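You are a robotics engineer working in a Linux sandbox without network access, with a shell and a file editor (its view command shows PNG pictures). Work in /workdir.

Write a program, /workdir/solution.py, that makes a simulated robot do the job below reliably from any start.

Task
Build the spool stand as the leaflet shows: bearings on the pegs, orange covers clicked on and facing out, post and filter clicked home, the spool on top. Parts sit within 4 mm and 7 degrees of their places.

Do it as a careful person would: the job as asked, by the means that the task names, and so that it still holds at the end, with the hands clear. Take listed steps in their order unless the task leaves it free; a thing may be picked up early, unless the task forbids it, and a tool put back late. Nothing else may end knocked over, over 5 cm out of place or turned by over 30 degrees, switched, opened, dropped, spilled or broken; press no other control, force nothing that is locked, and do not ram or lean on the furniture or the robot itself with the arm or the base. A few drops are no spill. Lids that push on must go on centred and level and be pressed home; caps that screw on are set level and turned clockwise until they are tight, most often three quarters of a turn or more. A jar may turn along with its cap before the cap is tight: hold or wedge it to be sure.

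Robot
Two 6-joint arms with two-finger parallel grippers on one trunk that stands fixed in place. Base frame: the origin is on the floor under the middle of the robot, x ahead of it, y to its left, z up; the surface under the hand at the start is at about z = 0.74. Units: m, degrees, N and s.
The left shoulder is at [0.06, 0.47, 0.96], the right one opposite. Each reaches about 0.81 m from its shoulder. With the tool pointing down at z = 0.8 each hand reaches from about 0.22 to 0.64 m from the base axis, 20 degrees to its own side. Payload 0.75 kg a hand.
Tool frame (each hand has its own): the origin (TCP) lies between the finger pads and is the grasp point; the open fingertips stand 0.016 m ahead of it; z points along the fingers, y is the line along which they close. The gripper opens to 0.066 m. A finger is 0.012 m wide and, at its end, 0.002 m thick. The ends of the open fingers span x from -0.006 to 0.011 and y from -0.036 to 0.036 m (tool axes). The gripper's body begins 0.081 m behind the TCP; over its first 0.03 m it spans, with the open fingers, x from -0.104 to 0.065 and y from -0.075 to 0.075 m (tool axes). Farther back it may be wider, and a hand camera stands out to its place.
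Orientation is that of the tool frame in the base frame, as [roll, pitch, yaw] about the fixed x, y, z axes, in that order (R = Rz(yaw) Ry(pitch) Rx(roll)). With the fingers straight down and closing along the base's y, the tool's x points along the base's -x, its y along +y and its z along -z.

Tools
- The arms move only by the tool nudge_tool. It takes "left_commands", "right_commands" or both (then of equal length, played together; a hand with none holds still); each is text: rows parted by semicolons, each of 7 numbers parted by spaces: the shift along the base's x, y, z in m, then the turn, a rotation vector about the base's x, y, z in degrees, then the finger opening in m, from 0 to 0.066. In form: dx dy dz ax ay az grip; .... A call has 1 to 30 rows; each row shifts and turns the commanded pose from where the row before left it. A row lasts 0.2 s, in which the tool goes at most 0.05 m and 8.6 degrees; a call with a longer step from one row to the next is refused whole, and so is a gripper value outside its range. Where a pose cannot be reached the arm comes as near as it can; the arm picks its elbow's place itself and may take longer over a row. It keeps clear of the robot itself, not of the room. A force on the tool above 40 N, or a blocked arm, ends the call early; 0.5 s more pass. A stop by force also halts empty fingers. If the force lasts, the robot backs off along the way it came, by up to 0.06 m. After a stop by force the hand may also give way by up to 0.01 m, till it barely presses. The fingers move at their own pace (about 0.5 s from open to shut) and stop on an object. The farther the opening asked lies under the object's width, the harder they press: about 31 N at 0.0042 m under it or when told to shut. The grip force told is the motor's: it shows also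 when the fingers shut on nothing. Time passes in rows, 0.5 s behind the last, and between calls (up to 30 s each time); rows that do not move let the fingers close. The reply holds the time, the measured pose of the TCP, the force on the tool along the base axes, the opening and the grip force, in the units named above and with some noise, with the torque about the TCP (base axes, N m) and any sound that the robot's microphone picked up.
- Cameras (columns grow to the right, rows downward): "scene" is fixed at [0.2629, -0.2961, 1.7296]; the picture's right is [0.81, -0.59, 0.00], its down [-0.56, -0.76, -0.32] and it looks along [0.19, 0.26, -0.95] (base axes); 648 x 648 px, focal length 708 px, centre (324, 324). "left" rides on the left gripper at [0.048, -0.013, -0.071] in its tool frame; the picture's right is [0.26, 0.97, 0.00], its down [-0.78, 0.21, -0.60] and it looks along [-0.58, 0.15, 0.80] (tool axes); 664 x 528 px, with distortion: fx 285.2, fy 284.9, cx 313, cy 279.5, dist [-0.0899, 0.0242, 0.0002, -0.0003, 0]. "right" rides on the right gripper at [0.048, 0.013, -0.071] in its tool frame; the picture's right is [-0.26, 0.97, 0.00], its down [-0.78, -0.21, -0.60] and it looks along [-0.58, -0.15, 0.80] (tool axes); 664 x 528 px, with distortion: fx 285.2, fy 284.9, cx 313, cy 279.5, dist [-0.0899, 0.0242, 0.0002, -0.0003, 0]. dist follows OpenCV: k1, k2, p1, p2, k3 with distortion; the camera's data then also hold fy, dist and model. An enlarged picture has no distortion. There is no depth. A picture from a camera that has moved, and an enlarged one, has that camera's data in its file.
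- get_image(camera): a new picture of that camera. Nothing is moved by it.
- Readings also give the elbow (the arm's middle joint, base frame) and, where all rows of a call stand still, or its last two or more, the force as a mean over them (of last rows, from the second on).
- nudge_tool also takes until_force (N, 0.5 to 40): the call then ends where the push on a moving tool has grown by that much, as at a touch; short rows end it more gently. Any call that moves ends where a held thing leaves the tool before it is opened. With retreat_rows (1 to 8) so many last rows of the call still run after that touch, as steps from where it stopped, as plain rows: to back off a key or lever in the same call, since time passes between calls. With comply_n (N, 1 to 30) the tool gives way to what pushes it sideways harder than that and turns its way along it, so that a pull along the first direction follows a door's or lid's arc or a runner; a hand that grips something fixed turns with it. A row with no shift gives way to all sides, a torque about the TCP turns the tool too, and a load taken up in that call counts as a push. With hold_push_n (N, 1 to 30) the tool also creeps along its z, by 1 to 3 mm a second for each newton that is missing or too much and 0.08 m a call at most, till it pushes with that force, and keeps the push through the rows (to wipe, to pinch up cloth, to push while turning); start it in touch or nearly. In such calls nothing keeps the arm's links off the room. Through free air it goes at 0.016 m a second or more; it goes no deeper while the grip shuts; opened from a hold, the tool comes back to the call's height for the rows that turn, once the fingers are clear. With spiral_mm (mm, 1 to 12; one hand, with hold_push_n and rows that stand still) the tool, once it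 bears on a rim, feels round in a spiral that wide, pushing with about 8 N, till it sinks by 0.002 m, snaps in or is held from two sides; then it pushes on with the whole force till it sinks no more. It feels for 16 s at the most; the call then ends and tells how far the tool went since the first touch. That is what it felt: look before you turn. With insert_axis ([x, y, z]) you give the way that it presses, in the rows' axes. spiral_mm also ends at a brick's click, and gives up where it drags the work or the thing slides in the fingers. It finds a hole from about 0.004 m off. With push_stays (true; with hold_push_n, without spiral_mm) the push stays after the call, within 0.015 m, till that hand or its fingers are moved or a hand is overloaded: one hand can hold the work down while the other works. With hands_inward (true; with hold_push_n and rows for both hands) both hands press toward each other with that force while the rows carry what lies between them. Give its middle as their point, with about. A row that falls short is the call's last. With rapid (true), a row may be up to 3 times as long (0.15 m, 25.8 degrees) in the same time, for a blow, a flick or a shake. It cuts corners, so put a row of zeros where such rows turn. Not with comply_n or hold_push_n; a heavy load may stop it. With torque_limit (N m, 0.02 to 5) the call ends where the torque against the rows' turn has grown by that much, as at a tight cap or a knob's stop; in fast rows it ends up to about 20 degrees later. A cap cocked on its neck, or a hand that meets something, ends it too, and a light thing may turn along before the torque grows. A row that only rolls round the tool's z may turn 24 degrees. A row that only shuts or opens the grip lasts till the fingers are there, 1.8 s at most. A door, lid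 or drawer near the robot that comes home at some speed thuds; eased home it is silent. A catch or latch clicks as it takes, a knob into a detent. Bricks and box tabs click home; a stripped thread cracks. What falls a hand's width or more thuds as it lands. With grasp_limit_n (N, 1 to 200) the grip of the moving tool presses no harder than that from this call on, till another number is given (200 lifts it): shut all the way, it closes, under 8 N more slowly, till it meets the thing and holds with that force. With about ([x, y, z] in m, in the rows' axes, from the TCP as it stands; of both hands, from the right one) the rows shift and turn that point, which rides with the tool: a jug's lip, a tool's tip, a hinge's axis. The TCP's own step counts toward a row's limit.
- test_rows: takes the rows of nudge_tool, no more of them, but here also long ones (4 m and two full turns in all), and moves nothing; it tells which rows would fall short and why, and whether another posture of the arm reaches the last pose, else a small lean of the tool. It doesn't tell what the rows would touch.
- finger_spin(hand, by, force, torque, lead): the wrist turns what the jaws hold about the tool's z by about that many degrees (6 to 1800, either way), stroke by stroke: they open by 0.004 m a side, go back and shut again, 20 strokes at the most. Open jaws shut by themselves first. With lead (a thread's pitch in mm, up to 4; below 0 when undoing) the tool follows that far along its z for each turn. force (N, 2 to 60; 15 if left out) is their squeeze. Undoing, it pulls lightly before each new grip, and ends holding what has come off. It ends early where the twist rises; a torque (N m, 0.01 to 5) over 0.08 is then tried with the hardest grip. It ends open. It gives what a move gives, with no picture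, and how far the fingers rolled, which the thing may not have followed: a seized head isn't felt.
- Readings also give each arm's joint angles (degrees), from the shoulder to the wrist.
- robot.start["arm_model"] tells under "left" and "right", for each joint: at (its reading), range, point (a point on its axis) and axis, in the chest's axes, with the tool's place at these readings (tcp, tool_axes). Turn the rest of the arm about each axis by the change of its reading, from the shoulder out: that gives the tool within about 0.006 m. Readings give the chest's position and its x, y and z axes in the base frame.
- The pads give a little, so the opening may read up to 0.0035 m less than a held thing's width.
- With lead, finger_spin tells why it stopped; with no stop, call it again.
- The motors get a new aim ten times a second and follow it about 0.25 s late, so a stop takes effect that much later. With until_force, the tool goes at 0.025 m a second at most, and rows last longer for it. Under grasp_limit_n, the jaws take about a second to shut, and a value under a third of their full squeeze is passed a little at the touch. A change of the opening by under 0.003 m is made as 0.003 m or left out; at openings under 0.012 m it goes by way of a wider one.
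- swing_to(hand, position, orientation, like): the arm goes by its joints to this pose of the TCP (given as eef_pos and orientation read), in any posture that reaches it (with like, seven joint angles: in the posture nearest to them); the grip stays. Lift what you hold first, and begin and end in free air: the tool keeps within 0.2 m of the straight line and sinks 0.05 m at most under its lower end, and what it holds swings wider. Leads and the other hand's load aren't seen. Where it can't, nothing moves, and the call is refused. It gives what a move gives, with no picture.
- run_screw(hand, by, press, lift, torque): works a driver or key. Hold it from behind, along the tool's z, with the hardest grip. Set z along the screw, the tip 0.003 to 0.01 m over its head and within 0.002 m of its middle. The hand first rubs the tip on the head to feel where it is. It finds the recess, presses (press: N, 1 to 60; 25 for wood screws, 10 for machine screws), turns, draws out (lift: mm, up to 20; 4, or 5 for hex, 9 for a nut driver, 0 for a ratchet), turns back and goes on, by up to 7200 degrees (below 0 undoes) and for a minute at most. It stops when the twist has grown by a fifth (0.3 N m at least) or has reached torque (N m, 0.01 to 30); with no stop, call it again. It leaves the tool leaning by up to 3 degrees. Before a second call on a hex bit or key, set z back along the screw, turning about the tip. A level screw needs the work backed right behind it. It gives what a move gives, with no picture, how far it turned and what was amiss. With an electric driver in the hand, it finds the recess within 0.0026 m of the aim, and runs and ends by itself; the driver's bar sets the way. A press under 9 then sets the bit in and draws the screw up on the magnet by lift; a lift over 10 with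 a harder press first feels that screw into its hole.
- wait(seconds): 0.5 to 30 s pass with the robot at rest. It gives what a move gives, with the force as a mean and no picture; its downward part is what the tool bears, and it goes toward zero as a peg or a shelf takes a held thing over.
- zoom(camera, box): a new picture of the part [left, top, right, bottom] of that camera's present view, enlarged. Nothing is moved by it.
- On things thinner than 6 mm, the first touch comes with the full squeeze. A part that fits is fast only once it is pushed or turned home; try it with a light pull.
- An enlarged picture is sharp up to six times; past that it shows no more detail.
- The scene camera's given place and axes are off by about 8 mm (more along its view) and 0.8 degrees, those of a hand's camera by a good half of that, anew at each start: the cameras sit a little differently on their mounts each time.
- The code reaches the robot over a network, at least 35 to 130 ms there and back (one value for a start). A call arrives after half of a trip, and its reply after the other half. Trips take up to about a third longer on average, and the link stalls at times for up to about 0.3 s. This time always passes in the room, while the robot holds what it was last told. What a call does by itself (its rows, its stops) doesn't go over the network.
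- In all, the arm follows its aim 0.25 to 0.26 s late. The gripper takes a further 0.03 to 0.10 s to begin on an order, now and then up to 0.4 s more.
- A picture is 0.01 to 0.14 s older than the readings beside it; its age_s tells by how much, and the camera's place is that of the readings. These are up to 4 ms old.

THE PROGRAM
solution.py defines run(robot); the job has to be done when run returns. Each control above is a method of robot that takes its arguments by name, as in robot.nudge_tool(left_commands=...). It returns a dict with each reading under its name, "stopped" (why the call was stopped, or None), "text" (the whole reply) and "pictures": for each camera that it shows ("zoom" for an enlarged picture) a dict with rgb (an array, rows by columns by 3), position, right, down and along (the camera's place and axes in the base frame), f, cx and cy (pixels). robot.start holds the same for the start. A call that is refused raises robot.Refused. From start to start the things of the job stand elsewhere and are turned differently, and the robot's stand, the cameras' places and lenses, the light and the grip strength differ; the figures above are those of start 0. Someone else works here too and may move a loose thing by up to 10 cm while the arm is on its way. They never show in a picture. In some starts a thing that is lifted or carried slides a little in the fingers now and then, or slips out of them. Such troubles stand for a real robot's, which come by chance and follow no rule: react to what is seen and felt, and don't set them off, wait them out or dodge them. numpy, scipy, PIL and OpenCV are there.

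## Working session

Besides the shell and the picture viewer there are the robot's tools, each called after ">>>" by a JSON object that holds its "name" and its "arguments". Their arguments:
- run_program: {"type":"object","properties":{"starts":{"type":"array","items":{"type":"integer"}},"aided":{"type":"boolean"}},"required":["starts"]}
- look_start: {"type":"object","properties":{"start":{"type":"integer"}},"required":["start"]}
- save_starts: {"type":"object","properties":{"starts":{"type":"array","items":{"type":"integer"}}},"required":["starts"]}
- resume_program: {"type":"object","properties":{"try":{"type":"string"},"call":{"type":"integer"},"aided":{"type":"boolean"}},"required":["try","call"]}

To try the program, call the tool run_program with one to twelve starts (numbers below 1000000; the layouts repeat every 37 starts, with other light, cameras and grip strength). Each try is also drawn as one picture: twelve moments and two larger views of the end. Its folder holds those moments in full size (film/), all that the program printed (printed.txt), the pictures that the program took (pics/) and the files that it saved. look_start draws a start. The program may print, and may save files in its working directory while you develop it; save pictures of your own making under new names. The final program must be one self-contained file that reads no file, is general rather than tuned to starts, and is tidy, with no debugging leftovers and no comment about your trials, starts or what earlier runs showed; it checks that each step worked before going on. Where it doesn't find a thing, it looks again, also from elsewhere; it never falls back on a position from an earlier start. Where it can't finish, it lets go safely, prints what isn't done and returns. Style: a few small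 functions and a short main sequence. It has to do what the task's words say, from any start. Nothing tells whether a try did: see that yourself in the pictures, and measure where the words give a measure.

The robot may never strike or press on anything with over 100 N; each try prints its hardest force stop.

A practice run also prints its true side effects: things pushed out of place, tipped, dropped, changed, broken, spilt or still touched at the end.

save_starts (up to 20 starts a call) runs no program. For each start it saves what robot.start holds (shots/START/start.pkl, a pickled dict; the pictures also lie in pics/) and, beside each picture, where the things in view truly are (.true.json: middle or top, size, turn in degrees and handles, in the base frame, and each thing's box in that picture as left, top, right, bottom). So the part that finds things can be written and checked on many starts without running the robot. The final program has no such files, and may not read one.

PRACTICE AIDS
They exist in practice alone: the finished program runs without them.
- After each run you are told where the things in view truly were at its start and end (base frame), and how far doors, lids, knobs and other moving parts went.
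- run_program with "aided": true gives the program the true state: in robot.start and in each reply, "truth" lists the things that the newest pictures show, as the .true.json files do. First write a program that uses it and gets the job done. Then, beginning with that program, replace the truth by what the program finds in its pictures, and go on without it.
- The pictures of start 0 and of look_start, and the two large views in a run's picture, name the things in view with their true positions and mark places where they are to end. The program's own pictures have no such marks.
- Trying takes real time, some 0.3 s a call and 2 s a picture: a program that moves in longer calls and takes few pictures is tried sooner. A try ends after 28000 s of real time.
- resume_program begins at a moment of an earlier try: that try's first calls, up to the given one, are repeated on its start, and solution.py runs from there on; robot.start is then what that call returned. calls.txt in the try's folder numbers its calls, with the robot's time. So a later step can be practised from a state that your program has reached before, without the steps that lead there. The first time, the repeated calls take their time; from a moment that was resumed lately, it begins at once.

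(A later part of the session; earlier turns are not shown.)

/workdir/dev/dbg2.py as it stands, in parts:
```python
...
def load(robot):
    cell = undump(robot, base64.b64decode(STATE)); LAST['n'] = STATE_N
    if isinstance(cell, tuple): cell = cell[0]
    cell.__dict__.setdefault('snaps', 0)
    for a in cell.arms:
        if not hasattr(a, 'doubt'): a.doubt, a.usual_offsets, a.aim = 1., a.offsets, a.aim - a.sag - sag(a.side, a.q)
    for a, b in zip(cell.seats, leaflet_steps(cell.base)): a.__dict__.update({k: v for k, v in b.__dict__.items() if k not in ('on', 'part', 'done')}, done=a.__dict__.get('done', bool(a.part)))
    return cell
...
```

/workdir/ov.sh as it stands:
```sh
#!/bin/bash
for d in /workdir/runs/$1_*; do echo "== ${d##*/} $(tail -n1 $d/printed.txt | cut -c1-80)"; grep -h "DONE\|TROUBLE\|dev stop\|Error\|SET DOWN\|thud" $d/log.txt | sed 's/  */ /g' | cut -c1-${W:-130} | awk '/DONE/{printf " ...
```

```bash
cd /workdir && python3 -c "
import pickle,glob
s=pickle.load(open(sorted(glob.glob('shots/*/start.pkl'))[0],'rb'))
m=s['arm_model']['right']
print(str(m)[:1200])"
```

```text
{'at': [50.92, 10.56, 0.0, 74.89, 0.0, 95.44, 50.66], 'range': [[-175.0, 175.0], [-104.0, 70.0], [0.0, 0.0], [2.0, 178.0], [-175.0, 175.0], [-105.0, 126.0], [-175.0, 175.0]], 'point': [[0.06, -0.47, -0.0481], [0.06, -0.47, 0.0], [0.06, -0.47, 0.0], [0.1316, -0.3819, 0.284], [0.2572, -0.2271, 0.2999], [0.3201, -0.1497, 0.3078], [0.3191, -0.151, 0.2031]], 'axis': [[0.0, 0.0, 1.0], [-0.7763, 0.6304, 0.0], [0.0, 0.0, 0.0], [-0.7763, 0.6304, 0.0], [0.6284, 0.7738, 0.0793], [-0.7763, 0.6304, 0.0], [-0.0097, -0.012, -0.9999]], 'slides': [False, False, False, False, False, False, False], 'tcp': [0.3182, -0.1521, 0.1081], 'tool_axes': [[-1.0, -0.0037, 0.009], [-0.0038, 0.9999, -0.012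], [-0.0089, -0.012, -0.9999]]}
```

>>> {"name": "run_program", "arguments": {"starts": [3,5,6,7,12,14,15,16,17], "aided": true}}

```text
start 3: the program ran to its end; ended at 1822 s after 980 calls; force stops 0; side effects: none; picture: runs/040_start3/film.png
truly, at the start (base frame, m): stand base middle [0.433, -0.296, 0.756], turned -88.0 degrees; roller frame middle [0.624, -0.304, 0.75], turned -106.0 degrees; ball bearing middle [0.455, -0.033, 0.755], turned -69.0 degrees; ball bearing middle [0.473, -0.081, 0.755], turned -69.0 degrees; roller frame middle [0.499, 0.084, 0.75], turned -102.0 degrees; ball bearing middle [0.492, -0.13, 0.755], turned -69.0 degrees; ball bearing middle [0.51, -0.178, 0.755], turned -69.0 degrees; small spool middle [0.492, -0.521, 0.817], turned 27.0 degrees; frame cover middle [0.636, -0.058, 0.744], turned -87.0 degrees; frame cover middle [0.382, 0.157, 0.744], turned 70.0 degrees; guide post middle [0.372, -0.45, 0.78], turned -99.0 degrees; dust filter middle [0.31, -0.522, 0.751], turned 108.0 degrees; post holder middle [0.372, -0.45, 0.749], turned -99.0 degrees; spool chock middle [0.492, -0.521, 0.75], turned -63.0 degrees; bearing rack middle [0.482, -0.106, 0.748], turned -69.0 degrees
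truly, at the end (base frame, m): stand base middle [0.434, -0.295, 0.756], turned -88.0 degrees; roller frame middle [0.457, -0.274, 0.779], turned -178.0 degrees; ball bearing middle [0.417, -0.274, 0.789], turned 0.0 degrees; ball bearing middle [0.496, -0.272, 0.789], turned 2.0 degrees; roller frame middle [0.457, -0.315, 0.779], turned 2.0 degrees; ball bearing middle [0.497, -0.315, 0.789], turned -1.0 degrees; ball bearing middle [0.417, -0.317, 0.789], turned 177.0 degrees; small spool middle [0.492, -0.521, 0.817], turned 27.0 degrees; frame cover middle [0.665, -0.025, 0.744], turned -94.0 degrees; frame cover middle [0.457, -0.325, 0.788], turned 2.0 degrees; guide post middle [0.372, -0.45, 0.78], turned -99.0 degrees; dust filter middle [0.31, -0.522, 0.751], turned 108.0 degrees; post holder middle [0.372, -0.45, 0.749], turned -99.0 degrees; red tape gun middle [0.464, 0.399, 0.769], turned 10.0 degrees; brown carton right bottom flap middle [0.338, 0.605, 0.744], turned to -0.0 degrees (shut 90.0, open 0.0); brown carton back bottom flap middle [0.334, 0.635, 0.751], turned to 0.0 degrees (shut 90.0, open 0.0)
truly, parts that move: brown carton right bottom flap turns from 90 (shut) to 0 (open) degrees: -0 at the start, -0 to -0 on the way, -0 at the end; brown carton right wall turns from 90 (shut) to 0 (open) degrees: 2 at the start, 2 to 2 on the way, 2 at the end; brown carton back bottom flap turns from 90 (shut) to 0 (open) degrees: 0 at the start, 0 to 0 on the way, 0 at the end
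Trying again: the grip on the frame missed.
Trying again: the grip on the cover missed.
Trying again: there is no way to pick up a cover.
Trying again: there is no way to pick up a cover.
Trying again: there is no way to pick up a cover.
RuntimeError('dev stop')

start 5: the program ran to its end; ended at 1351 s after 793 calls; force stops 0; side effects: ss bearing2 is still touched; picture: runs/040_start5/film.png
truly, at the start (base frame, m): stand base middle [0.446, -0.138, 0.756], turned -82.0 degrees; roller frame middle [0.379, 0.032, 0.75], turned 50.0 degrees; ball bearing middle [0.525, 0.211, 0.755], turned -87.0 degrees; ball bearing middle [0.527, 0.159, 0.755], turned -87.0 degrees; roller frame middle [0.505, 0.332, 0.75], turned -69.0 degrees; ball bearing middle [0.53, 0.107, 0.755], turned -87.0 degrees; ball bearing middle [0.533, 0.055, 0.755], turned -87.0 degrees; small spool middle [0.46, -0.284, 0.817], turned -10.0 degrees; frame cover middle [0.285, -0.007, 0.744], turned 86.0 degrees; frame cover middle [0.304, 0.187, 0.744], turned -23.0 degrees; guide post middle [0.313, -0.287, 0.78], turned -87.0 degrees; dust filter middle [0.373, -0.431, 0.751], turned 101.0 degrees; bearing rack middle [0.529, 0.133, 0.748], turned -87.0 degrees; post holder middle [0.313, -0.287, 0.749], turned -87.0 degrees; spool chock middle [0.46, -0.284, 0.75], turned -100.0 degrees
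truly, at the end (base frame, m): stand base middle [0.446, -0.14, 0.756], turned -82.0 degrees; roller frame middle [0.465, -0.117, 0.779], turned -173.0 degrees; ball bearing middle [0.432, -0.165, 0.789], turned 10.0 degrees; ball bearing middle [0.511, -0.154, 0.789], turned 10.0 degrees; roller frame middle [0.472, -0.158, 0.779], turned 8.0 degrees; ball bearing middle [0.394, 0.034, 0.888], turned 1.0 degrees; ball bearing middle [0.533, 0.056, 0.755], turned -87.0 degrees; small spool middle [0.46, -0.284, 0.817], turned -10.0 degrees; frame cover middle [0.285, -0.007, 0.744], turned 86.0 degrees; frame cover middle [0.473, -0.168, 0.788], turned 8.0 degrees; guide post middle [0.313, -0.287, 0.78], turned -87.0 degrees; bearing rack middle [0.528, 0.134, 0.748], turned -87.0 degrees; spool chock middle [0.46, -0.284, 0.75], turned -100.0 degrees; post holder middle [0.313, -0.287, 0.749], turned -87.0 degrees; leaflet middle [0.758, -0.115, 0.873], turned -107.0 degrees
Trying again: the frame is not where it was.
Trying again: the frame is not where it was.
Trying again: the frame is not where it was.
Trying again: the bearing is not where it should be.
Trying again: the bearing is not where it was.
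RuntimeError('dev stop')

start 6: the program ran to its end; ended at 1690 s after 905 calls; force stops 0; side effects: none; picture: runs/040_start6/film.png
truly, at the start (base frame, m): stand base middle [0.507, -0.273, 0.756], turned 17.0 degrees; roller frame middle [0.421, -0.062, 0.75], turned -85.0 degrees; ball bearing middle [0.52, 0.055, 0.755], turned -76.0 degrees; ball bearing middle [0.532, 0.005, 0.755], turned -76.0 degrees; roller frame middle [0.3, 0.152, 0.75], turned -144.0 degrees; ball bearing middle [0.544, -0.046, 0.755], turned -76.0 degrees; ball bearing middle [0.557, -0.096, 0.755], turned -76.0 degrees; small spool middle [0.513, -0.479, 0.817], turned 19.0 degrees; frame cover middle [0.299, -0.204, 0.744], turned 55.0 degrees; frame cover middle [0.341, -0.047, 0.744], turned 81.0 degrees; guide post middle [0.373, -0.45, 0.78], turned -80.0 degrees; dust filter middle [0.286, -0.326, 0.751], turned -61.0 degrees; post holder middle [0.373, -0.45, 0.749], turned -80.0 degrees; spool chock middle [0.513, -0.479, 0.75], turned -71.0 degrees; bearing rack middle [0.538, -0.02, 0.748], turned -76.0 degrees; red tape gun middle [0.414, 0.399, 0.769], turned 10.0 degrees
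truly, at the end (base frame, m): stand base middle [0.509, -0.272, 0.756], turned 16.0 degrees; roller frame middle [0.483, -0.256, 0.779], turned -74.0 degrees; ball bearing middle [0.535, -0.283, 0.789], turned -77.0 degrees; ball bearing middle [0.492, -0.295, 0.789], turned -72.0 degrees; roller frame middle [0.523, -0.245, 0.779], turned 106.0 degrees; ball bearing middle [0.471, -0.218, 0.789], turned 103.0 degrees; ball bearing middle [0.513, -0.206, 0.789], turned 108.0 degrees; small spool middle [0.513, -0.479, 0.817], turned 19.0 degrees; frame cover middle [0.532, -0.242, 0.788], turned -74.0 degrees; frame cover middle [0.473, -0.259, 0.788], turned -74.0 degrees; guide post middle [0.373, -0.45, 0.78], turned -80.0 degrees; dust filter middle [0.286, -0.326, 0.751], turned -61.0 degrees; red tape gun middle [0.414, 0.399, 0.769], turned 10.0 degrees; post holder middle [0.373, -0.45, 0.749], turned -80.0 degrees; brown carton right bottom flap middle [0.288, 0.605, 0.744], turned to -0.0 degrees (shut 90.0, open 0.0); brown carton right wall middle [0.37, 0.605, 0.744], turned to 2.0 degrees (shut 90.0, open 0.0)
truly, parts that move: brown carton right bottom flap turns from 90 (shut) to 0 (open) degrees: -0 at the start, -0 to -0 on the way, -0 at the end; brown carton right wall turns from 90 (shut) to 0 (open) degrees: 2 at the start, 2 to 2 on the way, 2 at the end; brown carton right top flap turns from 90 (shut) to 0 (open) degrees: -0 at the start, -0 to -0 on the way, -0 at the end; brown carton back top flap turns from 90 (shut) to 0 (open) degrees: 0 at the start, 0 to 0 on the way, 0 at the end
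Trying again: the frame is not where it was.
Trying again: the post is not where it was.
Trying again: the post is not where it was.
Trying again: there is no way to pick up a post.
RuntimeError('dev stop')

start 7: the program ran to its end; ended at 1867 s after 1087 calls; force stops 0; side effects: none; picture: runs/040_start7/film.png
truly, at the start (base frame, m): stand base middle [0.349, -0.263, 0.756], turned 8.0 degrees; roller frame middle [0.392, -0.044, 0.75], turned -87.0 degrees; ball bearing middle [0.466, 0.035, 0.755], turned -85.0 degrees; ball bearing middle [0.471, -0.017, 0.755], turned -85.0 degrees; roller frame middle [0.406, 0.135, 0.75], turned -30.0 degrees; ball bearing middle [0.475, -0.069, 0.755], turned -85.0 degrees; ball bearing middle [0.48, -0.121, 0.755], turned -85.0 degrees; small spool middle [0.431, -0.471, 0.817], turned -6.0 degrees; frame cover middle [0.509, -0.277, 0.744], turned -104.0 degrees; frame cover middle [0.282, -0.059, 0.744], turned 120.0 degrees; guide post middle [0.3, -0.445, 0.78], turned -76.0 degrees; dust filter middle [0.55, -0.49, 0.751], turned -27.0 degrees; spool chock middle [0.431, -0.471, 0.75], turned -96.0 degrees; post holder middle [0.3, -0.445, 0.749], turned -76.0 degrees; bearing rack middle [0.473, -0.043, 0.748], turned -85.0 degrees; leaflet middle [0.76, -0.262, 0.873], turned -72.0 degrees
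truly, at the end (base frame, m): stand base middle [0.349, -0.263, 0.756], turned 7.0 degrees; roller frame middle [0.326, -0.243, 0.779], turned -83.0 degrees; ball bearing middle [0.32, -0.203, 0.789], turned -89.0 degrees; ball bearing middle [0.329, -0.283, 0.789], turned -88.0 degrees; roller frame middle [0.367, -0.238, 0.779], turned 97.0 degrees; ball bearing middle [0.364, -0.198, 0.788], turned 100.0 degrees; ball bearing middle [0.374, -0.278, 0.789], turned 98.0 degrees; small spool middle [0.348, -0.24, 0.859], turned -86.0 degrees; frame cover middle [0.316, -0.244, 0.788], turned -83.0 degrees; frame cover middle [0.378, -0.237, 0.788], turned -83.0 degrees; guide post middle [0.358, -0.336, 0.79], turned 7.0 degrees; dust filter middle [0.358, -0.336, 0.831], turned -174.0 degrees; post holder middle [0.301, -0.444, 0.749], turned -76.0 degrees; red tape gun middle [0.414, 0.399, 0.769], turned 10.0 degrees; spool chock middle [0.431, -0.471, 0.75], turned -96.0 degrees; brown carton right bottom flap middle [0.288, 0.605, 0.744], turned to -0.0 degrees (shut 90.0, open 0.0)
truly, parts that move: brown carton right bottom flap turns from 90 (shut) to 0 (open) degrees: -0 at the start, -0 to -0 on the way, -0 at the end; brown carton right wall turns from 90 (shut) to 0 (open) degrees: 2 at the start, 2 to 2 on the way, 2 at the end; brown carton right top flap turns from 90 (shut) to 0 (open) degrees: -0 at the start, -0 to -0 on the way, -0 at the end; brown carton back top flap turns from 90 (shut) to 0 (open) degrees: 0 at the start, 0 to 0 on the way, 0 at the end
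Trying again: a filter is not in sight.
The spool stand is built.

start 12: the program ran to its end; ended at 1537 s after 959 calls; force stops 1, the hardest at 60 N; side effects: ss cover0 is still touched; picture: runs/040_start12/film.png
truly, at the start (base frame, m): stand base middle [0.485, -0.214, 0.756], turned 138.0 degrees; roller frame middle [0.422, 0.167, 0.75], turned 136.0 degrees; ball bearing middle [0.555, 0.155, 0.755], turned -99.0 degrees; ball bearing middle [0.547, 0.104, 0.755], turned -99.0 degrees; roller frame middle [0.379, -0.021, 0.75], turned 99.0 degrees; ball bearing middle [0.538, 0.052, 0.755], turned -99.0 degrees; ball bearing middle [0.53, 0.001, 0.755], turned -99.0 degrees; small spool middle [0.439, -0.404, 0.817], turned 10.0 degrees; frame cover middle [0.278, -0.161, 0.744], turned -63.0 degrees; frame cover middle [0.243, 0.088, 0.744], turned 96.0 degrees; guide post middle [0.273, -0.368, 0.78], turned -95.0 degrees; dust filter middle [0.306, -0.508, 0.751], turned 134.0 degrees; bearing rack middle [0.543, 0.078, 0.748], turned -99.0 degrees; post holder middle [0.273, -0.368, 0.749], turned -95.0 degrees; spool chock middle [0.439, -0.404, 0.75], turned -80.0 degrees; red tape gun middle [0.414, 0.449, 0.769], turned 10.0 degrees
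truly, at the end (base frame, m): stand base middle [0.484, -0.213, 0.756], turned 138.0 degrees; roller frame middle [0.454, -0.217, 0.779], turned -132.0 degrees; ball bearing middle [0.48, -0.186, 0.789], turned -128.0 degrees; ball bearing middle [0.426, -0.246, 0.789], turned -134.0 degrees; roller frame middle [0.484, -0.243, 0.779], turned 48.0 degrees; ball bearing middle [0.538, 0.052, 0.755], turned -99.0 degrees; ball bearing middle [0.53, 0.001, 0.755], turned -99.0 degrees; small spool middle [0.439, -0.404, 0.817], turned 10.0 degrees; frame cover middle [0.442, -0.206, 0.79], turned 48.0 degrees; frame cover middle [0.243, 0.088, 0.744], turned 96.0 degrees; guide post middle [0.273, -0.368, 0.78], turned -95.0 degrees; dust filter middle [0.306, -0.508, 0.751], turned 134.0 degrees; spool chock middle [0.439, -0.404, 0.75], turned -80.0 degrees; post holder middle [0.273, -0.368, 0.749], turned -95.0 degrees; bearing rack middle [0.543, 0.078, 0.748], turned -99.0 degrees; leaflet middle [0.778, -0.21, 0.873], turned -102.0 degrees
truly, parts that move: brown carton right bottom flap turns from 90 (shut) to 0 (open) degrees: -0 at the start, -0 to -0 on the way, -0 at the end; brown carton right wall turns from 90 (shut) to 0 (open) degrees: 2 at the start, 2 to 2 on the way, 2 at the end; brown carton right top flap turns from 90 (shut) to 0 (open) degrees: -0 at the start, -0 to -0 on the way, -0 at the end; brown carton back top flap turns from 90 (shut) to 0 (open) degrees: 0 at the start, 0 to 0 on the way, 0 at the end
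Trying again: a filter is not in sight.
Trying again: a filter is not in sight.
Trying again: a filter is not in sight.
Trying again: the right arm was stopped: stopped in row 1 (right hand): the force on the tool passed its limit at 60 N (the readings are from after the stop); the commanded pose is now the measured one.
Trying again: the cover does not go in.
RuntimeError('dev stop')

start 14: the program ran to its end; ended at 2666 s after 1693 calls; force stops 0; side effects: none; picture: runs/040_start14/film.png
truly, at the start (base frame, m): stand base middle [0.558, -0.166, 0.756], turned -1.0 degrees; roller frame middle [0.352, -0.16, 0.75], turned -18.0 degrees; ball bearing middle [0.493, 0.199, 0.755], turned -113.0 degrees; ball bearing middle [0.473, 0.151, 0.755], turned -113.0 degrees; roller frame middle [0.581, 0.248, 0.75], turned -98.0 degrees; ball bearing middle [0.453, 0.103, 0.755], turned -113.0 degrees; ball bearing middle [0.432, 0.056, 0.755], turned -113.0 degrees; small spool middle [0.537, -0.421, 0.817], turned 11.0 degrees; frame cover middle [0.349, -0.022, 0.744], turned -100.0 degrees; frame cover middle [0.311, 0.117, 0.744], turned 65.0 degrees; guide post middle [0.333, -0.351, 0.78], turned -98.0 degrees; dust filter middle [0.306, -0.247, 0.751], turned -36.0 degrees; bearing rack middle [0.463, 0.127, 0.748], turned -113.0 degrees; post holder middle [0.333, -0.351, 0.749], turned -98.0 degrees; spool chock middle [0.537, -0.421, 0.75], turned -79.0 degrees; red tape gun middle [0.464, 0.499, 0.769], turned 10.0 degrees
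truly, at the end (base frame, m): stand base middle [0.556, -0.167, 0.756], turned -2.0 degrees; roller frame middle [0.578, -0.146, 0.779], turned 88.0 degrees; ball bearing middle [0.578, -0.186, 0.789], turned -94.0 degrees; ball bearing middle [0.581, -0.106, 0.789], turned -84.0 degrees; roller frame middle [0.536, -0.144, 0.779], turned -92.0 degrees; ball bearing middle [0.536, -0.104, 0.789], turned -97.0 degrees; ball bearing middle [0.533, -0.184, 0.789], turned -95.0 degrees; small spool middle [0.537, -0.421, 0.817], turned 11.0 degrees; frame cover middle [0.526, -0.144, 0.788], turned -92.0 degrees; frame cover middle [0.588, -0.146, 0.788], turned -92.0 degrees; guide post middle [0.553, -0.241, 0.79], turned 178.0 degrees; dust filter middle [0.297, -0.029, 0.757], turned -45.0 degrees; post holder middle [0.334, -0.352, 0.749], turned -98.0 degrees; red tape gun middle [0.464, 0.499, 0.769], turned 10.0 degrees; spool chock middle [0.537, -0.421, 0.75], turned -79.0 degrees; bearing rack middle [0.462, 0.129, 0.748], turned -113.0 degrees
truly, parts that move: brown carton right bottom flap turns from 90 (shut) to 0 (open) degrees: -0 at the start, -0 to -0 on the way, -0 at the end; brown carton right wall turns from 90 (shut) to 0 (open) degrees: 2 at the start, 2 to 2 on the way, 2 at the end; brown carton right top flap turns from 90 (shut) to 0 (open) degrees: -0 at the start, -0 to -0 on the way, -0 at the end
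Trying again: the filter does not go in.
Trying again: the filter does not go in.
Trying again: the filter does not go in.
Trying again: there is no way to pick up a filter.
Trying again: there is no way to pick up a filter.
RuntimeError('dev stop')

start 15: the program ran to its end; ended at 1652 s after 970 calls; force stops 0; side effects: none; picture: runs/040_start15/film.png
truly, at the start (base frame, m): stand base middle [0.527, -0.205, 0.756], turned 94.0 degrees; roller frame middle [0.414, -0.019, 0.75], turned -133.0 degrees; ball bearing middle [0.602, 0.13, 0.755], turned -120.0 degrees; ball bearing middle [0.576, 0.085, 0.755], turned -120.0 degrees; roller frame middle [0.376, 0.163, 0.75], turned 127.0 degrees; ball bearing middle [0.549, 0.04, 0.755], turned -120.0 degrees; ball bearing middle [0.523, -0.005, 0.755], turned -120.0 degrees; small spool middle [0.454, -0.432, 0.817], turned 25.0 degrees; frame cover middle [0.335, -0.157, 0.744], turned -142.0 degrees; frame cover middle [0.499, 0.264, 0.744], turned 55.0 degrees; guide post middle [0.296, -0.291, 0.78], turned -97.0 degrees; dust filter middle [0.363, -0.531, 0.751], turned -27.0 degrees; bearing rack middle [0.563, 0.062, 0.748], turned -120.0 degrees; post holder middle [0.296, -0.291, 0.749], turned -97.0 degrees; red tape gun middle [0.464, 0.499, 0.769], turned 10.0 degrees; spool chock middle [0.454, -0.432, 0.75], turned -65.0 degrees
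truly, at the end (base frame, m): stand base middle [0.527, -0.208, 0.756], turned 94.0 degrees; roller frame middle [0.505, -0.23, 0.779], turned 4.0 degrees; ball bearing middle [0.462, -0.19, 0.789], turned 24.0 degrees; ball bearing middle [0.542, -0.184, 0.789], turned 1.0 degrees; roller frame middle [0.502, -0.189, 0.779], turned -176.0 degrees; ball bearing middle [0.545, -0.228, 0.789], turned -174.0 degrees; ball bearing middle [0.465, -0.234, 0.789], turned 5.0 degrees; small spool middle [0.454, -0.432, 0.817], turned 25.0 degrees; frame cover middle [0.502, -0.178, 0.788], turned -176.0 degrees; frame cover middle [0.506, -0.24, 0.788], turned -176.0 degrees; guide post middle [0.296, -0.291, 0.78], turned -97.0 degrees; dust filter middle [0.363, -0.531, 0.751], turned -27.0 degrees; post holder middle [0.296, -0.291, 0.749], turned -97.0 degrees; spool chock middle [0.454, -0.432, 0.75], turned -65.0 degrees; red tape gun middle [0.464, 0.499, 0.769], turned 10.0 degrees; brown carton right bottom flap middle [0.338, 0.705, 0.744], turned to -0.0 degrees (shut 90.0, open 0.0)
truly, parts that move: brown carton right bottom flap turns from 90 (shut) to 0 (open) degrees: -0 at the start, -0 to -0 on the way, -0 at the end
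Trying again: the post is not where it was.
Trying again: the post is not where it was.
Trying again: the post is not where it was.
Trying again: the post is not where it was.
Trying again: the post is not where it was.
RuntimeError('dev stop')

start 16: the program ran to its end; ended at 1692 s after 1026 calls; force stops 0; side effects: none; picture: runs/040_start16/film.png
truly, at the start (base frame, m): stand base middle [0.485, -0.295, 0.756], turned 85.0 degrees; roller frame middle [0.457, -0.138, 0.75], turned -118.0 degrees; ball bearing middle [0.594, -0.009, 0.755], turned -108.0 degrees; ball bearing middle [0.578, -0.059, 0.755], turned -108.0 degrees; roller frame middle [0.578, 0.16, 0.75], turned 2.0 degrees; ball bearing middle [0.562, -0.108, 0.755], turned -108.0 degrees; ball bearing middle [0.545, -0.157, 0.755], turned -108.0 degrees; small spool middle [0.549, -0.522, 0.817], turned -5.0 degrees; frame cover middle [0.339, -0.129, 0.744], turned 29.0 degrees; frame cover middle [0.325, -0.012, 0.744], turned -173.0 degrees; guide post middle [0.452, -0.423, 0.78], turned -95.0 degrees; dust filter middle [0.347, -0.249, 0.751], turned 83.0 degrees; post holder middle [0.452, -0.423, 0.749], turned -95.0 degrees; bearing rack middle [0.57, -0.083, 0.748], turned -108.0 degrees; spool chock middle [0.549, -0.522, 0.75], turned -95.0 degrees; leaflet middle [0.772, -0.302, 0.873], turned -82.0 degrees
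truly, at the end (base frame, m): stand base middle [0.486, -0.295, 0.756], turned 85.0 degrees; roller frame middle [0.465, -0.273, 0.779], turned 175.0 degrees; ball bearing middle [0.502, -0.319, 0.789], turned -4.0 degrees; ball bearing middle [0.422, -0.312, 0.789], turned -138.0 degrees; roller frame middle [0.462, -0.314, 0.779], turned -5.0 degrees; ball bearing middle [0.425, -0.267, 0.789], turned 158.0 degrees; ball bearing middle [0.505, -0.274, 0.789], turned 170.0 degrees; small spool middle [0.463, -0.292, 0.859], turned -10.0 degrees; frame cover middle [0.466, -0.262, 0.788], turned 175.0 degrees; frame cover middle [0.461, -0.324, 0.788], turned -5.0 degrees; guide post middle [0.559, -0.302, 0.79], turned -95.0 degrees; dust filter middle [0.559, -0.302, 0.831], turned -96.0 degrees; red tape gun middle [0.464, 0.399, 0.769], turned 10.0 degrees; post holder middle [0.453, -0.422, 0.749], turned -94.0 degrees; brown carton back bottom flap middle [0.334, 0.635, 0.751], turned to 0.0 degrees (shut 90.0, open 0.0); brown carton right wall middle [0.42, 0.605, 0.744], turned to 2.0 degrees (shut 90.0, open 0.0)
truly, parts that move: brown carton right bottom flap turns from 90 (shut) to 0 (open) degrees: -0 at the start, -0 to -0 on the way, -0 at the end; brown carton back bottom flap turns from 90 (shut) to 0 (open) degrees: 0 at the start, 0 to 0 on the way, 0 at the end; brown carton right wall turns from 90 (shut) to 0 (open) degrees: 2 at the start, 2 to 2 on the way, 2 at the end
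Trying again: the bearing is not where it was.
The spool stand is built.

start 17: the program ran to its end; ended at 1814 s after 1009 calls; force stops 0; side effects: none; picture: runs/040_start17/film.png
truly, at the start (base frame, m): stand base middle [0.481, -0.293, 0.756], turned 166.0 degrees; roller frame middle [0.398, -0.087, 0.75], turned -86.0 degrees; ball bearing middle [0.537, 0.103, 0.755], turned -94.0 degrees; ball bearing middle [0.533, 0.051, 0.755], turned -94.0 degrees; roller frame middle [0.304, -0.191, 0.75], turned -89.0 degrees; ball bearing middle [0.53, -0.001, 0.755], turned -94.0 degrees; ball bearing middle [0.526, -0.053, 0.755], turned -94.0 degrees; small spool middle [0.459, -0.482, 0.817], turned 28.0 degrees; frame cover middle [0.435, 0.052, 0.744], turned -9.0 degrees; frame cover middle [0.268, 0.104, 0.744], turned -109.0 degrees; guide post middle [0.335, -0.464, 0.78], turned -71.0 degrees; dust filter middle [0.307, -0.637, 0.751], turned 147.0 degrees; post holder middle [0.335, -0.464, 0.749], turned -71.0 degrees; spool chock middle [0.459, -0.482, 0.75], turned -62.0 degrees; leaflet middle [0.758, -0.211, 0.873], turned -73.0 degrees; bearing rack middle [0.531, 0.025, 0.748], turned -94.0 degrees
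truly, at the end (base frame, m): stand base middle [0.479, -0.293, 0.756], turned 166.0 degrees; roller frame middle [0.494, -0.32, 0.779], turned 76.0 degrees; ball bearing middle [0.462, -0.271, 0.789], turned -109.0 degrees; ball bearing middle [0.443, -0.348, 0.789], turned -110.0 degrees; roller frame middle [0.454, -0.31, 0.779], turned -104.0 degrees; ball bearing middle [0.505, -0.282, 0.789], turned -101.0 degrees; ball bearing middle [0.485, -0.359, 0.789], turned 72.0 degrees; small spool middle [0.459, -0.482, 0.817], turned 28.0 degrees; frame cover middle [0.504, -0.323, 0.788], turned 76.0 degrees; frame cover middle [0.444, -0.307, 0.788], turned 76.0 degrees; guide post middle [0.497, -0.222, 0.79], turned -15.0 degrees; dust filter middle [0.307, -0.637, 0.751], turned 147.0 degrees; post holder middle [0.336, -0.464, 0.749], turned -71.0 degrees; red tape gun middle [0.414, 0.399, 0.769], turned 10.0 degrees; spool chock middle [0.459, -0.482, 0.75], turned -62.0 degrees; brown carton right bottom flap middle [0.288, 0.605, 0.744], turned to -0.0 degrees (shut 90.0, open 0.0)
truly, parts that move: brown carton right bottom flap turns from 90 (shut) to 0 (open) degrees: -0 at the start, -0 to -0 on the way, -0 at the end; brown carton right wall turns from 90 (shut) to 0 (open) degrees: 2 at the start, 2 to 2 on the way, 2 at the end; brown carton back bottom flap turns from 90 (shut) to 0 (open) degrees: 0 at the start, 0 to 0 on the way, 0 at the end; brown carton back top flap turns from 90 (shut) to 0 (open) degrees: 0 at the start, 0 to 0 on the way, 0 at the end; brown carton right top flap turns from 90 (shut) to 0 (open) degrees: -0 at the start, -0 to -0 on the way, -0 at the end
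Trying again: a filter is not in sight.
Trying again: a filter is not in sight.
Trying again: a filter is not in sight.
Trying again: there is no way to pick up a filter.
Trying again: there is no way to pick up a filter.
RuntimeError('dev stop')
```

```bash
cd /workdir; ./ov.sh 040
```

```text
== 040_start12 RuntimeError('dev stop')
 20 72 TROUBLE a filter is not in sight < take_stock < persist
 62 121 TROUBLE a filter is not in sight < take_stock < persist
 104 178 TROUBLE a filter is not in sight < take_stock < persist
0:189 1:270 2:370 3:463 
 478 282 TROUBLE the right arm was stopped: stopped in row 1 (right hand): the force on the tool passed its limit at 60 N (the rea
 731 447 TROUBLE the cover does not go in < start_in < g
 957 518 TROUBLE the cover does not go in < start_in < g
 959 518 dev stop

== 040_start14 RuntimeError('dev stop')
0:109 1:175 2:292 3:470 4:562 5:657 6:745 7:905 8:976 
1159 402 TROUBLE the filter does not go in < start_in < g
1353 470 TROUBLE the filter does not go in < start_in < g
1575 542 TROUBLE the filter does not go in < start_in < g
1588 544 SET DOWN right
1607 569 TROUBLE there is no way to pick up a filter < choose < fetch
1649 625 TROUBLE there is no way to pick up a filter < choose < fetch
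1691 674 TROUBLE there is no way to pick up a filter < choose < fetch
1693 675 dev stop

== 040_start15 RuntimeError('dev stop')
0:95 1:186 2:284 3:380 4:507 5:606 6:702 7:791 
 802 314 TROUBLE the post is not where it was < approach < take
 836 337 TROUBLE the post is not where it was < approach < take
 872 351 TROUBLE the post is not where it was < approach < take
 906 371 TROUBLE the post is not where it was < approach < take
 940 394 TROUBLE the post is not where it was < approach < take
 968 420 TROUBLE the post is not where it was < approach < take
 970 420 dev stop

== 040_start16 The spool stand is built.
0:113 1:189 2:298 
 321 200 TROUBLE the bearing is not where it was < approach < take
3:499 4:607 5:680 6:772 7:863 8:920 9:978 10:1023 
== 040_start17 RuntimeError('dev stop')
 20 66 TROUBLE a filter is not in sight < take_stock < persist
 62 106 TROUBLE a filter is not in sight < take_stock < persist
 104 154 TROUBLE a filter is not in sight < take_stock < persist
0:197 1:285 2:374 3:462 4:551 5:673 6:764 7:846 8:922 
 922 457 TROUBLE there is no way to pick up a filter < choose < fetch
 965 499 TROUBLE there is no way to pick up a filter < choose < fetch
1007 537 TROUBLE there is no way to pick up a filter < choose < fetch
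1009 537 dev stop

== 040_start3 RuntimeError('dev stop')
0:101 
 115 103 TROUBLE the grip on the frame missed < take < pick
1:243 2:360 3:458 4:648 5:768 6:864 
 874 453 TROUBLE the grip on the cover missed < take < pick
 900 477 TROUBLE there is no way to pick up a cover < choose < drag
 926 501 TROUBLE there is no way to pick up a cover < choose < drag
 952 520 TROUBLE there is no way to pick up a cover < choose < drag
 978 538 TROUBLE there is no way to pick up a cover < choose < drag
 980 538 dev stop

== 040_start5 RuntimeError('dev stop')
0:100 
 121 103 TROUBLE the frame is not where it was < approach < take
 151 125 TROUBLE the frame is not where it was < approach < take
 181 147 TROUBLE the frame is not where it was < approach < take
 192 149 SET DOWN left
1:285 2:379 3:574 4:650 
 711 319 TROUBLE the bearing is not where it should be < gauge < g
 759 381 TROUBLE the bearing is not where it was < approach < take
 791 404 TROUBLE the bearing is not where it was < approach < take
 793 404 dev stop

== 040_start6 RuntimeError('dev stop')
 48 80 TROUBLE the frame is not where it was < approach < take
 54 80 TROUBLE the frame sits askew in the left hand < check_hold < g
 60 82 SET DOWN left
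0:158 1:231 2:331 3:454 4:577 5:645 6:728 7:805 
 807 377 TROUBLE the post is not where it was < approach < take
 835 395 TROUBLE the post is not where it was < approach < take
 861 434 TROUBLE there is no way to pick up a post < choose < fetch
 903 525 TROUBLE there is no way to pick up a post < choose < fetch
 905 525 dev stop

== 040_start7 The spool stand is built.
 20 73 TROUBLE a filter is not in sight < take_stock < persist
0:149 1:223 2:351 3:455 4:533 5:629 6:723 7:831 8:889 9:991 10:1084 
```

```bash
cd /workdir && ls && wc -l src/*.py && cat ov.sh lg.sh mk.sh && ./ov.sh 040
```

```text
dev
ed.py
lg.sh
log.txt
mk.sh
old
ov.sh
pics
runs
sh.py
shots
solution.py
src
start0
tools.py
v
   60 src/a_geom.py
  103 src/b_shapes.py
  115 src/c_parts.py
  244 src/d_vision.py
   49 src/e_kin.py
   71 src/f_survey.py
  232 src/g_plan.py
  165 src/h_arm.py
  129 src/i_cell.py
  314 src/j_skills.py
   70 src/k_main.py
 1552 total
#!/bin/bash
for d in /workdir/runs/$1_*; do echo "== ${d##*/} $(tail -n1 $d/printed.txt | cut -c1-80)"; grep -h "DONE\|TROUBLE\|dev stop\|Error\|SET DOWN\|thud" $d/log.txt | sed 's/  */ /g' | cut -c1-${W:-130} | awk '/DONE/{printf "%s:%s ",$4,$1;d=1;next}{if(d)print ""; d=0; print}'; echo; done
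#!/bin/bash
# lg.sh RUN[_startS] [from] [to] [all]: condensed log
f=$(ls -d /workdir/runs/$1*|head -1)/log.txt
if [ -n "$4" ]; then pat="joints allow\|stops so\|   T "; else pat="joints allow\|stops so\|settle\|  fit\|slide\|travel\|  hold\|   T \|  find"; fi
grep -v "$pat" $f | awk -v a=${2:-0} -v b=${3:-99999} '($1+0>=a && $1+0<=b) || $1+0==0' | sed 's/  */ /g' | cut -c1-${W:-170}
#!/bin/bash
# mk.sh experiment.py [state.pkl]
cd /workdir; cat src/*.py dev/dbg2.py dev/$1 > solution.py
if [ -n "$2" ]; then python3 - "$2" >> solution.py <<'EOP'
import sys,base64
print('\nSTATE=%r\nSTATE_N=%s'%(base64.b64encode(open(sys.argv[1],'rb').read()).decode(),sys.argv[1][:-4].split('_')[-1]))
EOP
else echo -e "\nSTATE=None" >> solution.py; fi
python3 -c "import ast;ast.parse(open('solution.py').read())"
== 040_start12 RuntimeError('dev stop')
 20 72 TROUBLE a filter is not in sight < take_stock < persist
 62 121 TROUBLE a filter is not in sight < take_stock < persist
 104 178 TROUBLE a filter is not in sight < take_stock < persist
0:189 1:270 2:370 3:463 
 478 282 TROUBLE the right arm was stopped: stopped in row 1 (right hand): the force on the tool passed its limit at 60 N (the rea
 731 447 TROUBLE the cover does not go in < start_in < g
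 957 518 TROUBLE the cover does not go in < start_in < g
 959 518 dev stop

== 040_start14 RuntimeError('dev stop')
0:109 1:175 2:292 3:470 4:562 5:657 6:745 7:905 8:976 
1159 402 TROUBLE the filter does not go in < start_in < g
1353 470 TROUBLE the filter does not go in < start_in < g
1575 542 TROUBLE the filter does not go in < start_in < g
1588 544 SET DOWN right
1607 569 TROUBLE there is no way to pick up a filter < choose < fetch
1649 625 TROUBLE there is no way to pick up a filter < choose < fetch
1691 674 TROUBLE there is no way to pick up a filter < choose < fetch
1693 675 dev stop

== 040_start15 RuntimeError('dev stop')
0:95 1:186 2:284 3:380 4:507 5:606 6:702 7:791 
 802 314 TROUBLE the post is not where it was < approach < take
 836 337 TROUBLE the post is not where it was < approach < take
 872 351 TROUBLE the post is not where it was < approach < take
 906 371 TROUBLE the post is not where it was < approach < take
 940 394 TROUBLE the post is not where it was < approach < take
 968 420 TROUBLE the post is not where it was < approach < take
 970 420 dev stop

== 040_start16 The spool stand is built.
0:113 1:189 2:298 
 321 200 TROUBLE the bearing is not where it was < approach < take
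3:499 4:607 5:680 6:772 7:863 8:920 9:978 10:1023 
== 040_start17 RuntimeError('dev stop')
 20 66 TROUBLE a filter is not in sight < take_stock < persist
 62 106 TROUBLE a filter is not in sight < take_stock < persist
 104 154 TROUBLE a filter is not in sight < take_stock < persist
0:197 1:285 2:374 3:462 4:551 5:673 6:764 7:846 8:922 
 922 457 TROUBLE there is no way to pick up a filter < choose < fetch
 965 499 TROUBLE there is no way to pick up a filter < choose < fetch
1007 537 TROUBLE there is no way to pick up a filter < choose < fetch
1009 537 dev stop

== 040_start3 RuntimeError('dev stop')
0:101 
 115 103 TROUBLE the grip on the frame missed < take < pick
1:243 2:360 3:458 4:648 5:768 6:864 
 874 453 TROUBLE the grip on the cover missed < take < pick
 900 477 TROUBLE there is no way to pick up a cover < choose < drag
 926 501 TROUBLE there is no way to pick up a cover < choose < drag
 952 520 TROUBLE there is no way to pick up a cover < choose < drag
 978 538 TROUBLE there is no way to pick up a cover < choose < drag
 980 538 dev stop

== 040_start5 RuntimeError('dev stop')
0:100 
 121 103 TROUBLE the frame is not where it was < approach < take
 151 125 TROUBLE the frame is not where it was < approach < take
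 181 147 TROUBLE the frame is not where it was < approach < take
 192 149 SET DOWN left
1:285 2:379 3:574 4:650 
 711 319 TROUBLE the bearing is not where it should be < gauge < g
 759 381 TROUBLE the bearing is not where it was < approach < take
 791 404 TROUBLE the bearing is not where it was < approach < take
 793 404 dev stop

== 040_start6 RuntimeError('dev stop')
 48 80 TROUBLE the frame is not where it was < approach < take
 54 80 TROUBLE the frame sits askew in the left hand < check_hold < g
 60 82 SET DOWN left
0:158 1:231 2:331 3:454 4:577 5:645 6:728 7:805 
 807 377 TROUBLE the post is not where it was < approach < take
 835 395 TROUBLE the post is not where it was < approach < take
 861 434 TROUBLE there is no way to pick up a post < choose < fetch
 903 525 TROUBLE there is no way to pick up a post < choose < fetch
 905 525 dev stop

== 040_start7 The spool stand is built.
 20 73 TROUBLE a filter is not in sight < take_stock < persist
0:149 1:223 2:351 3:455 4:533 5:629 6:723 7:831 8:889 9:991 10:1084 
```

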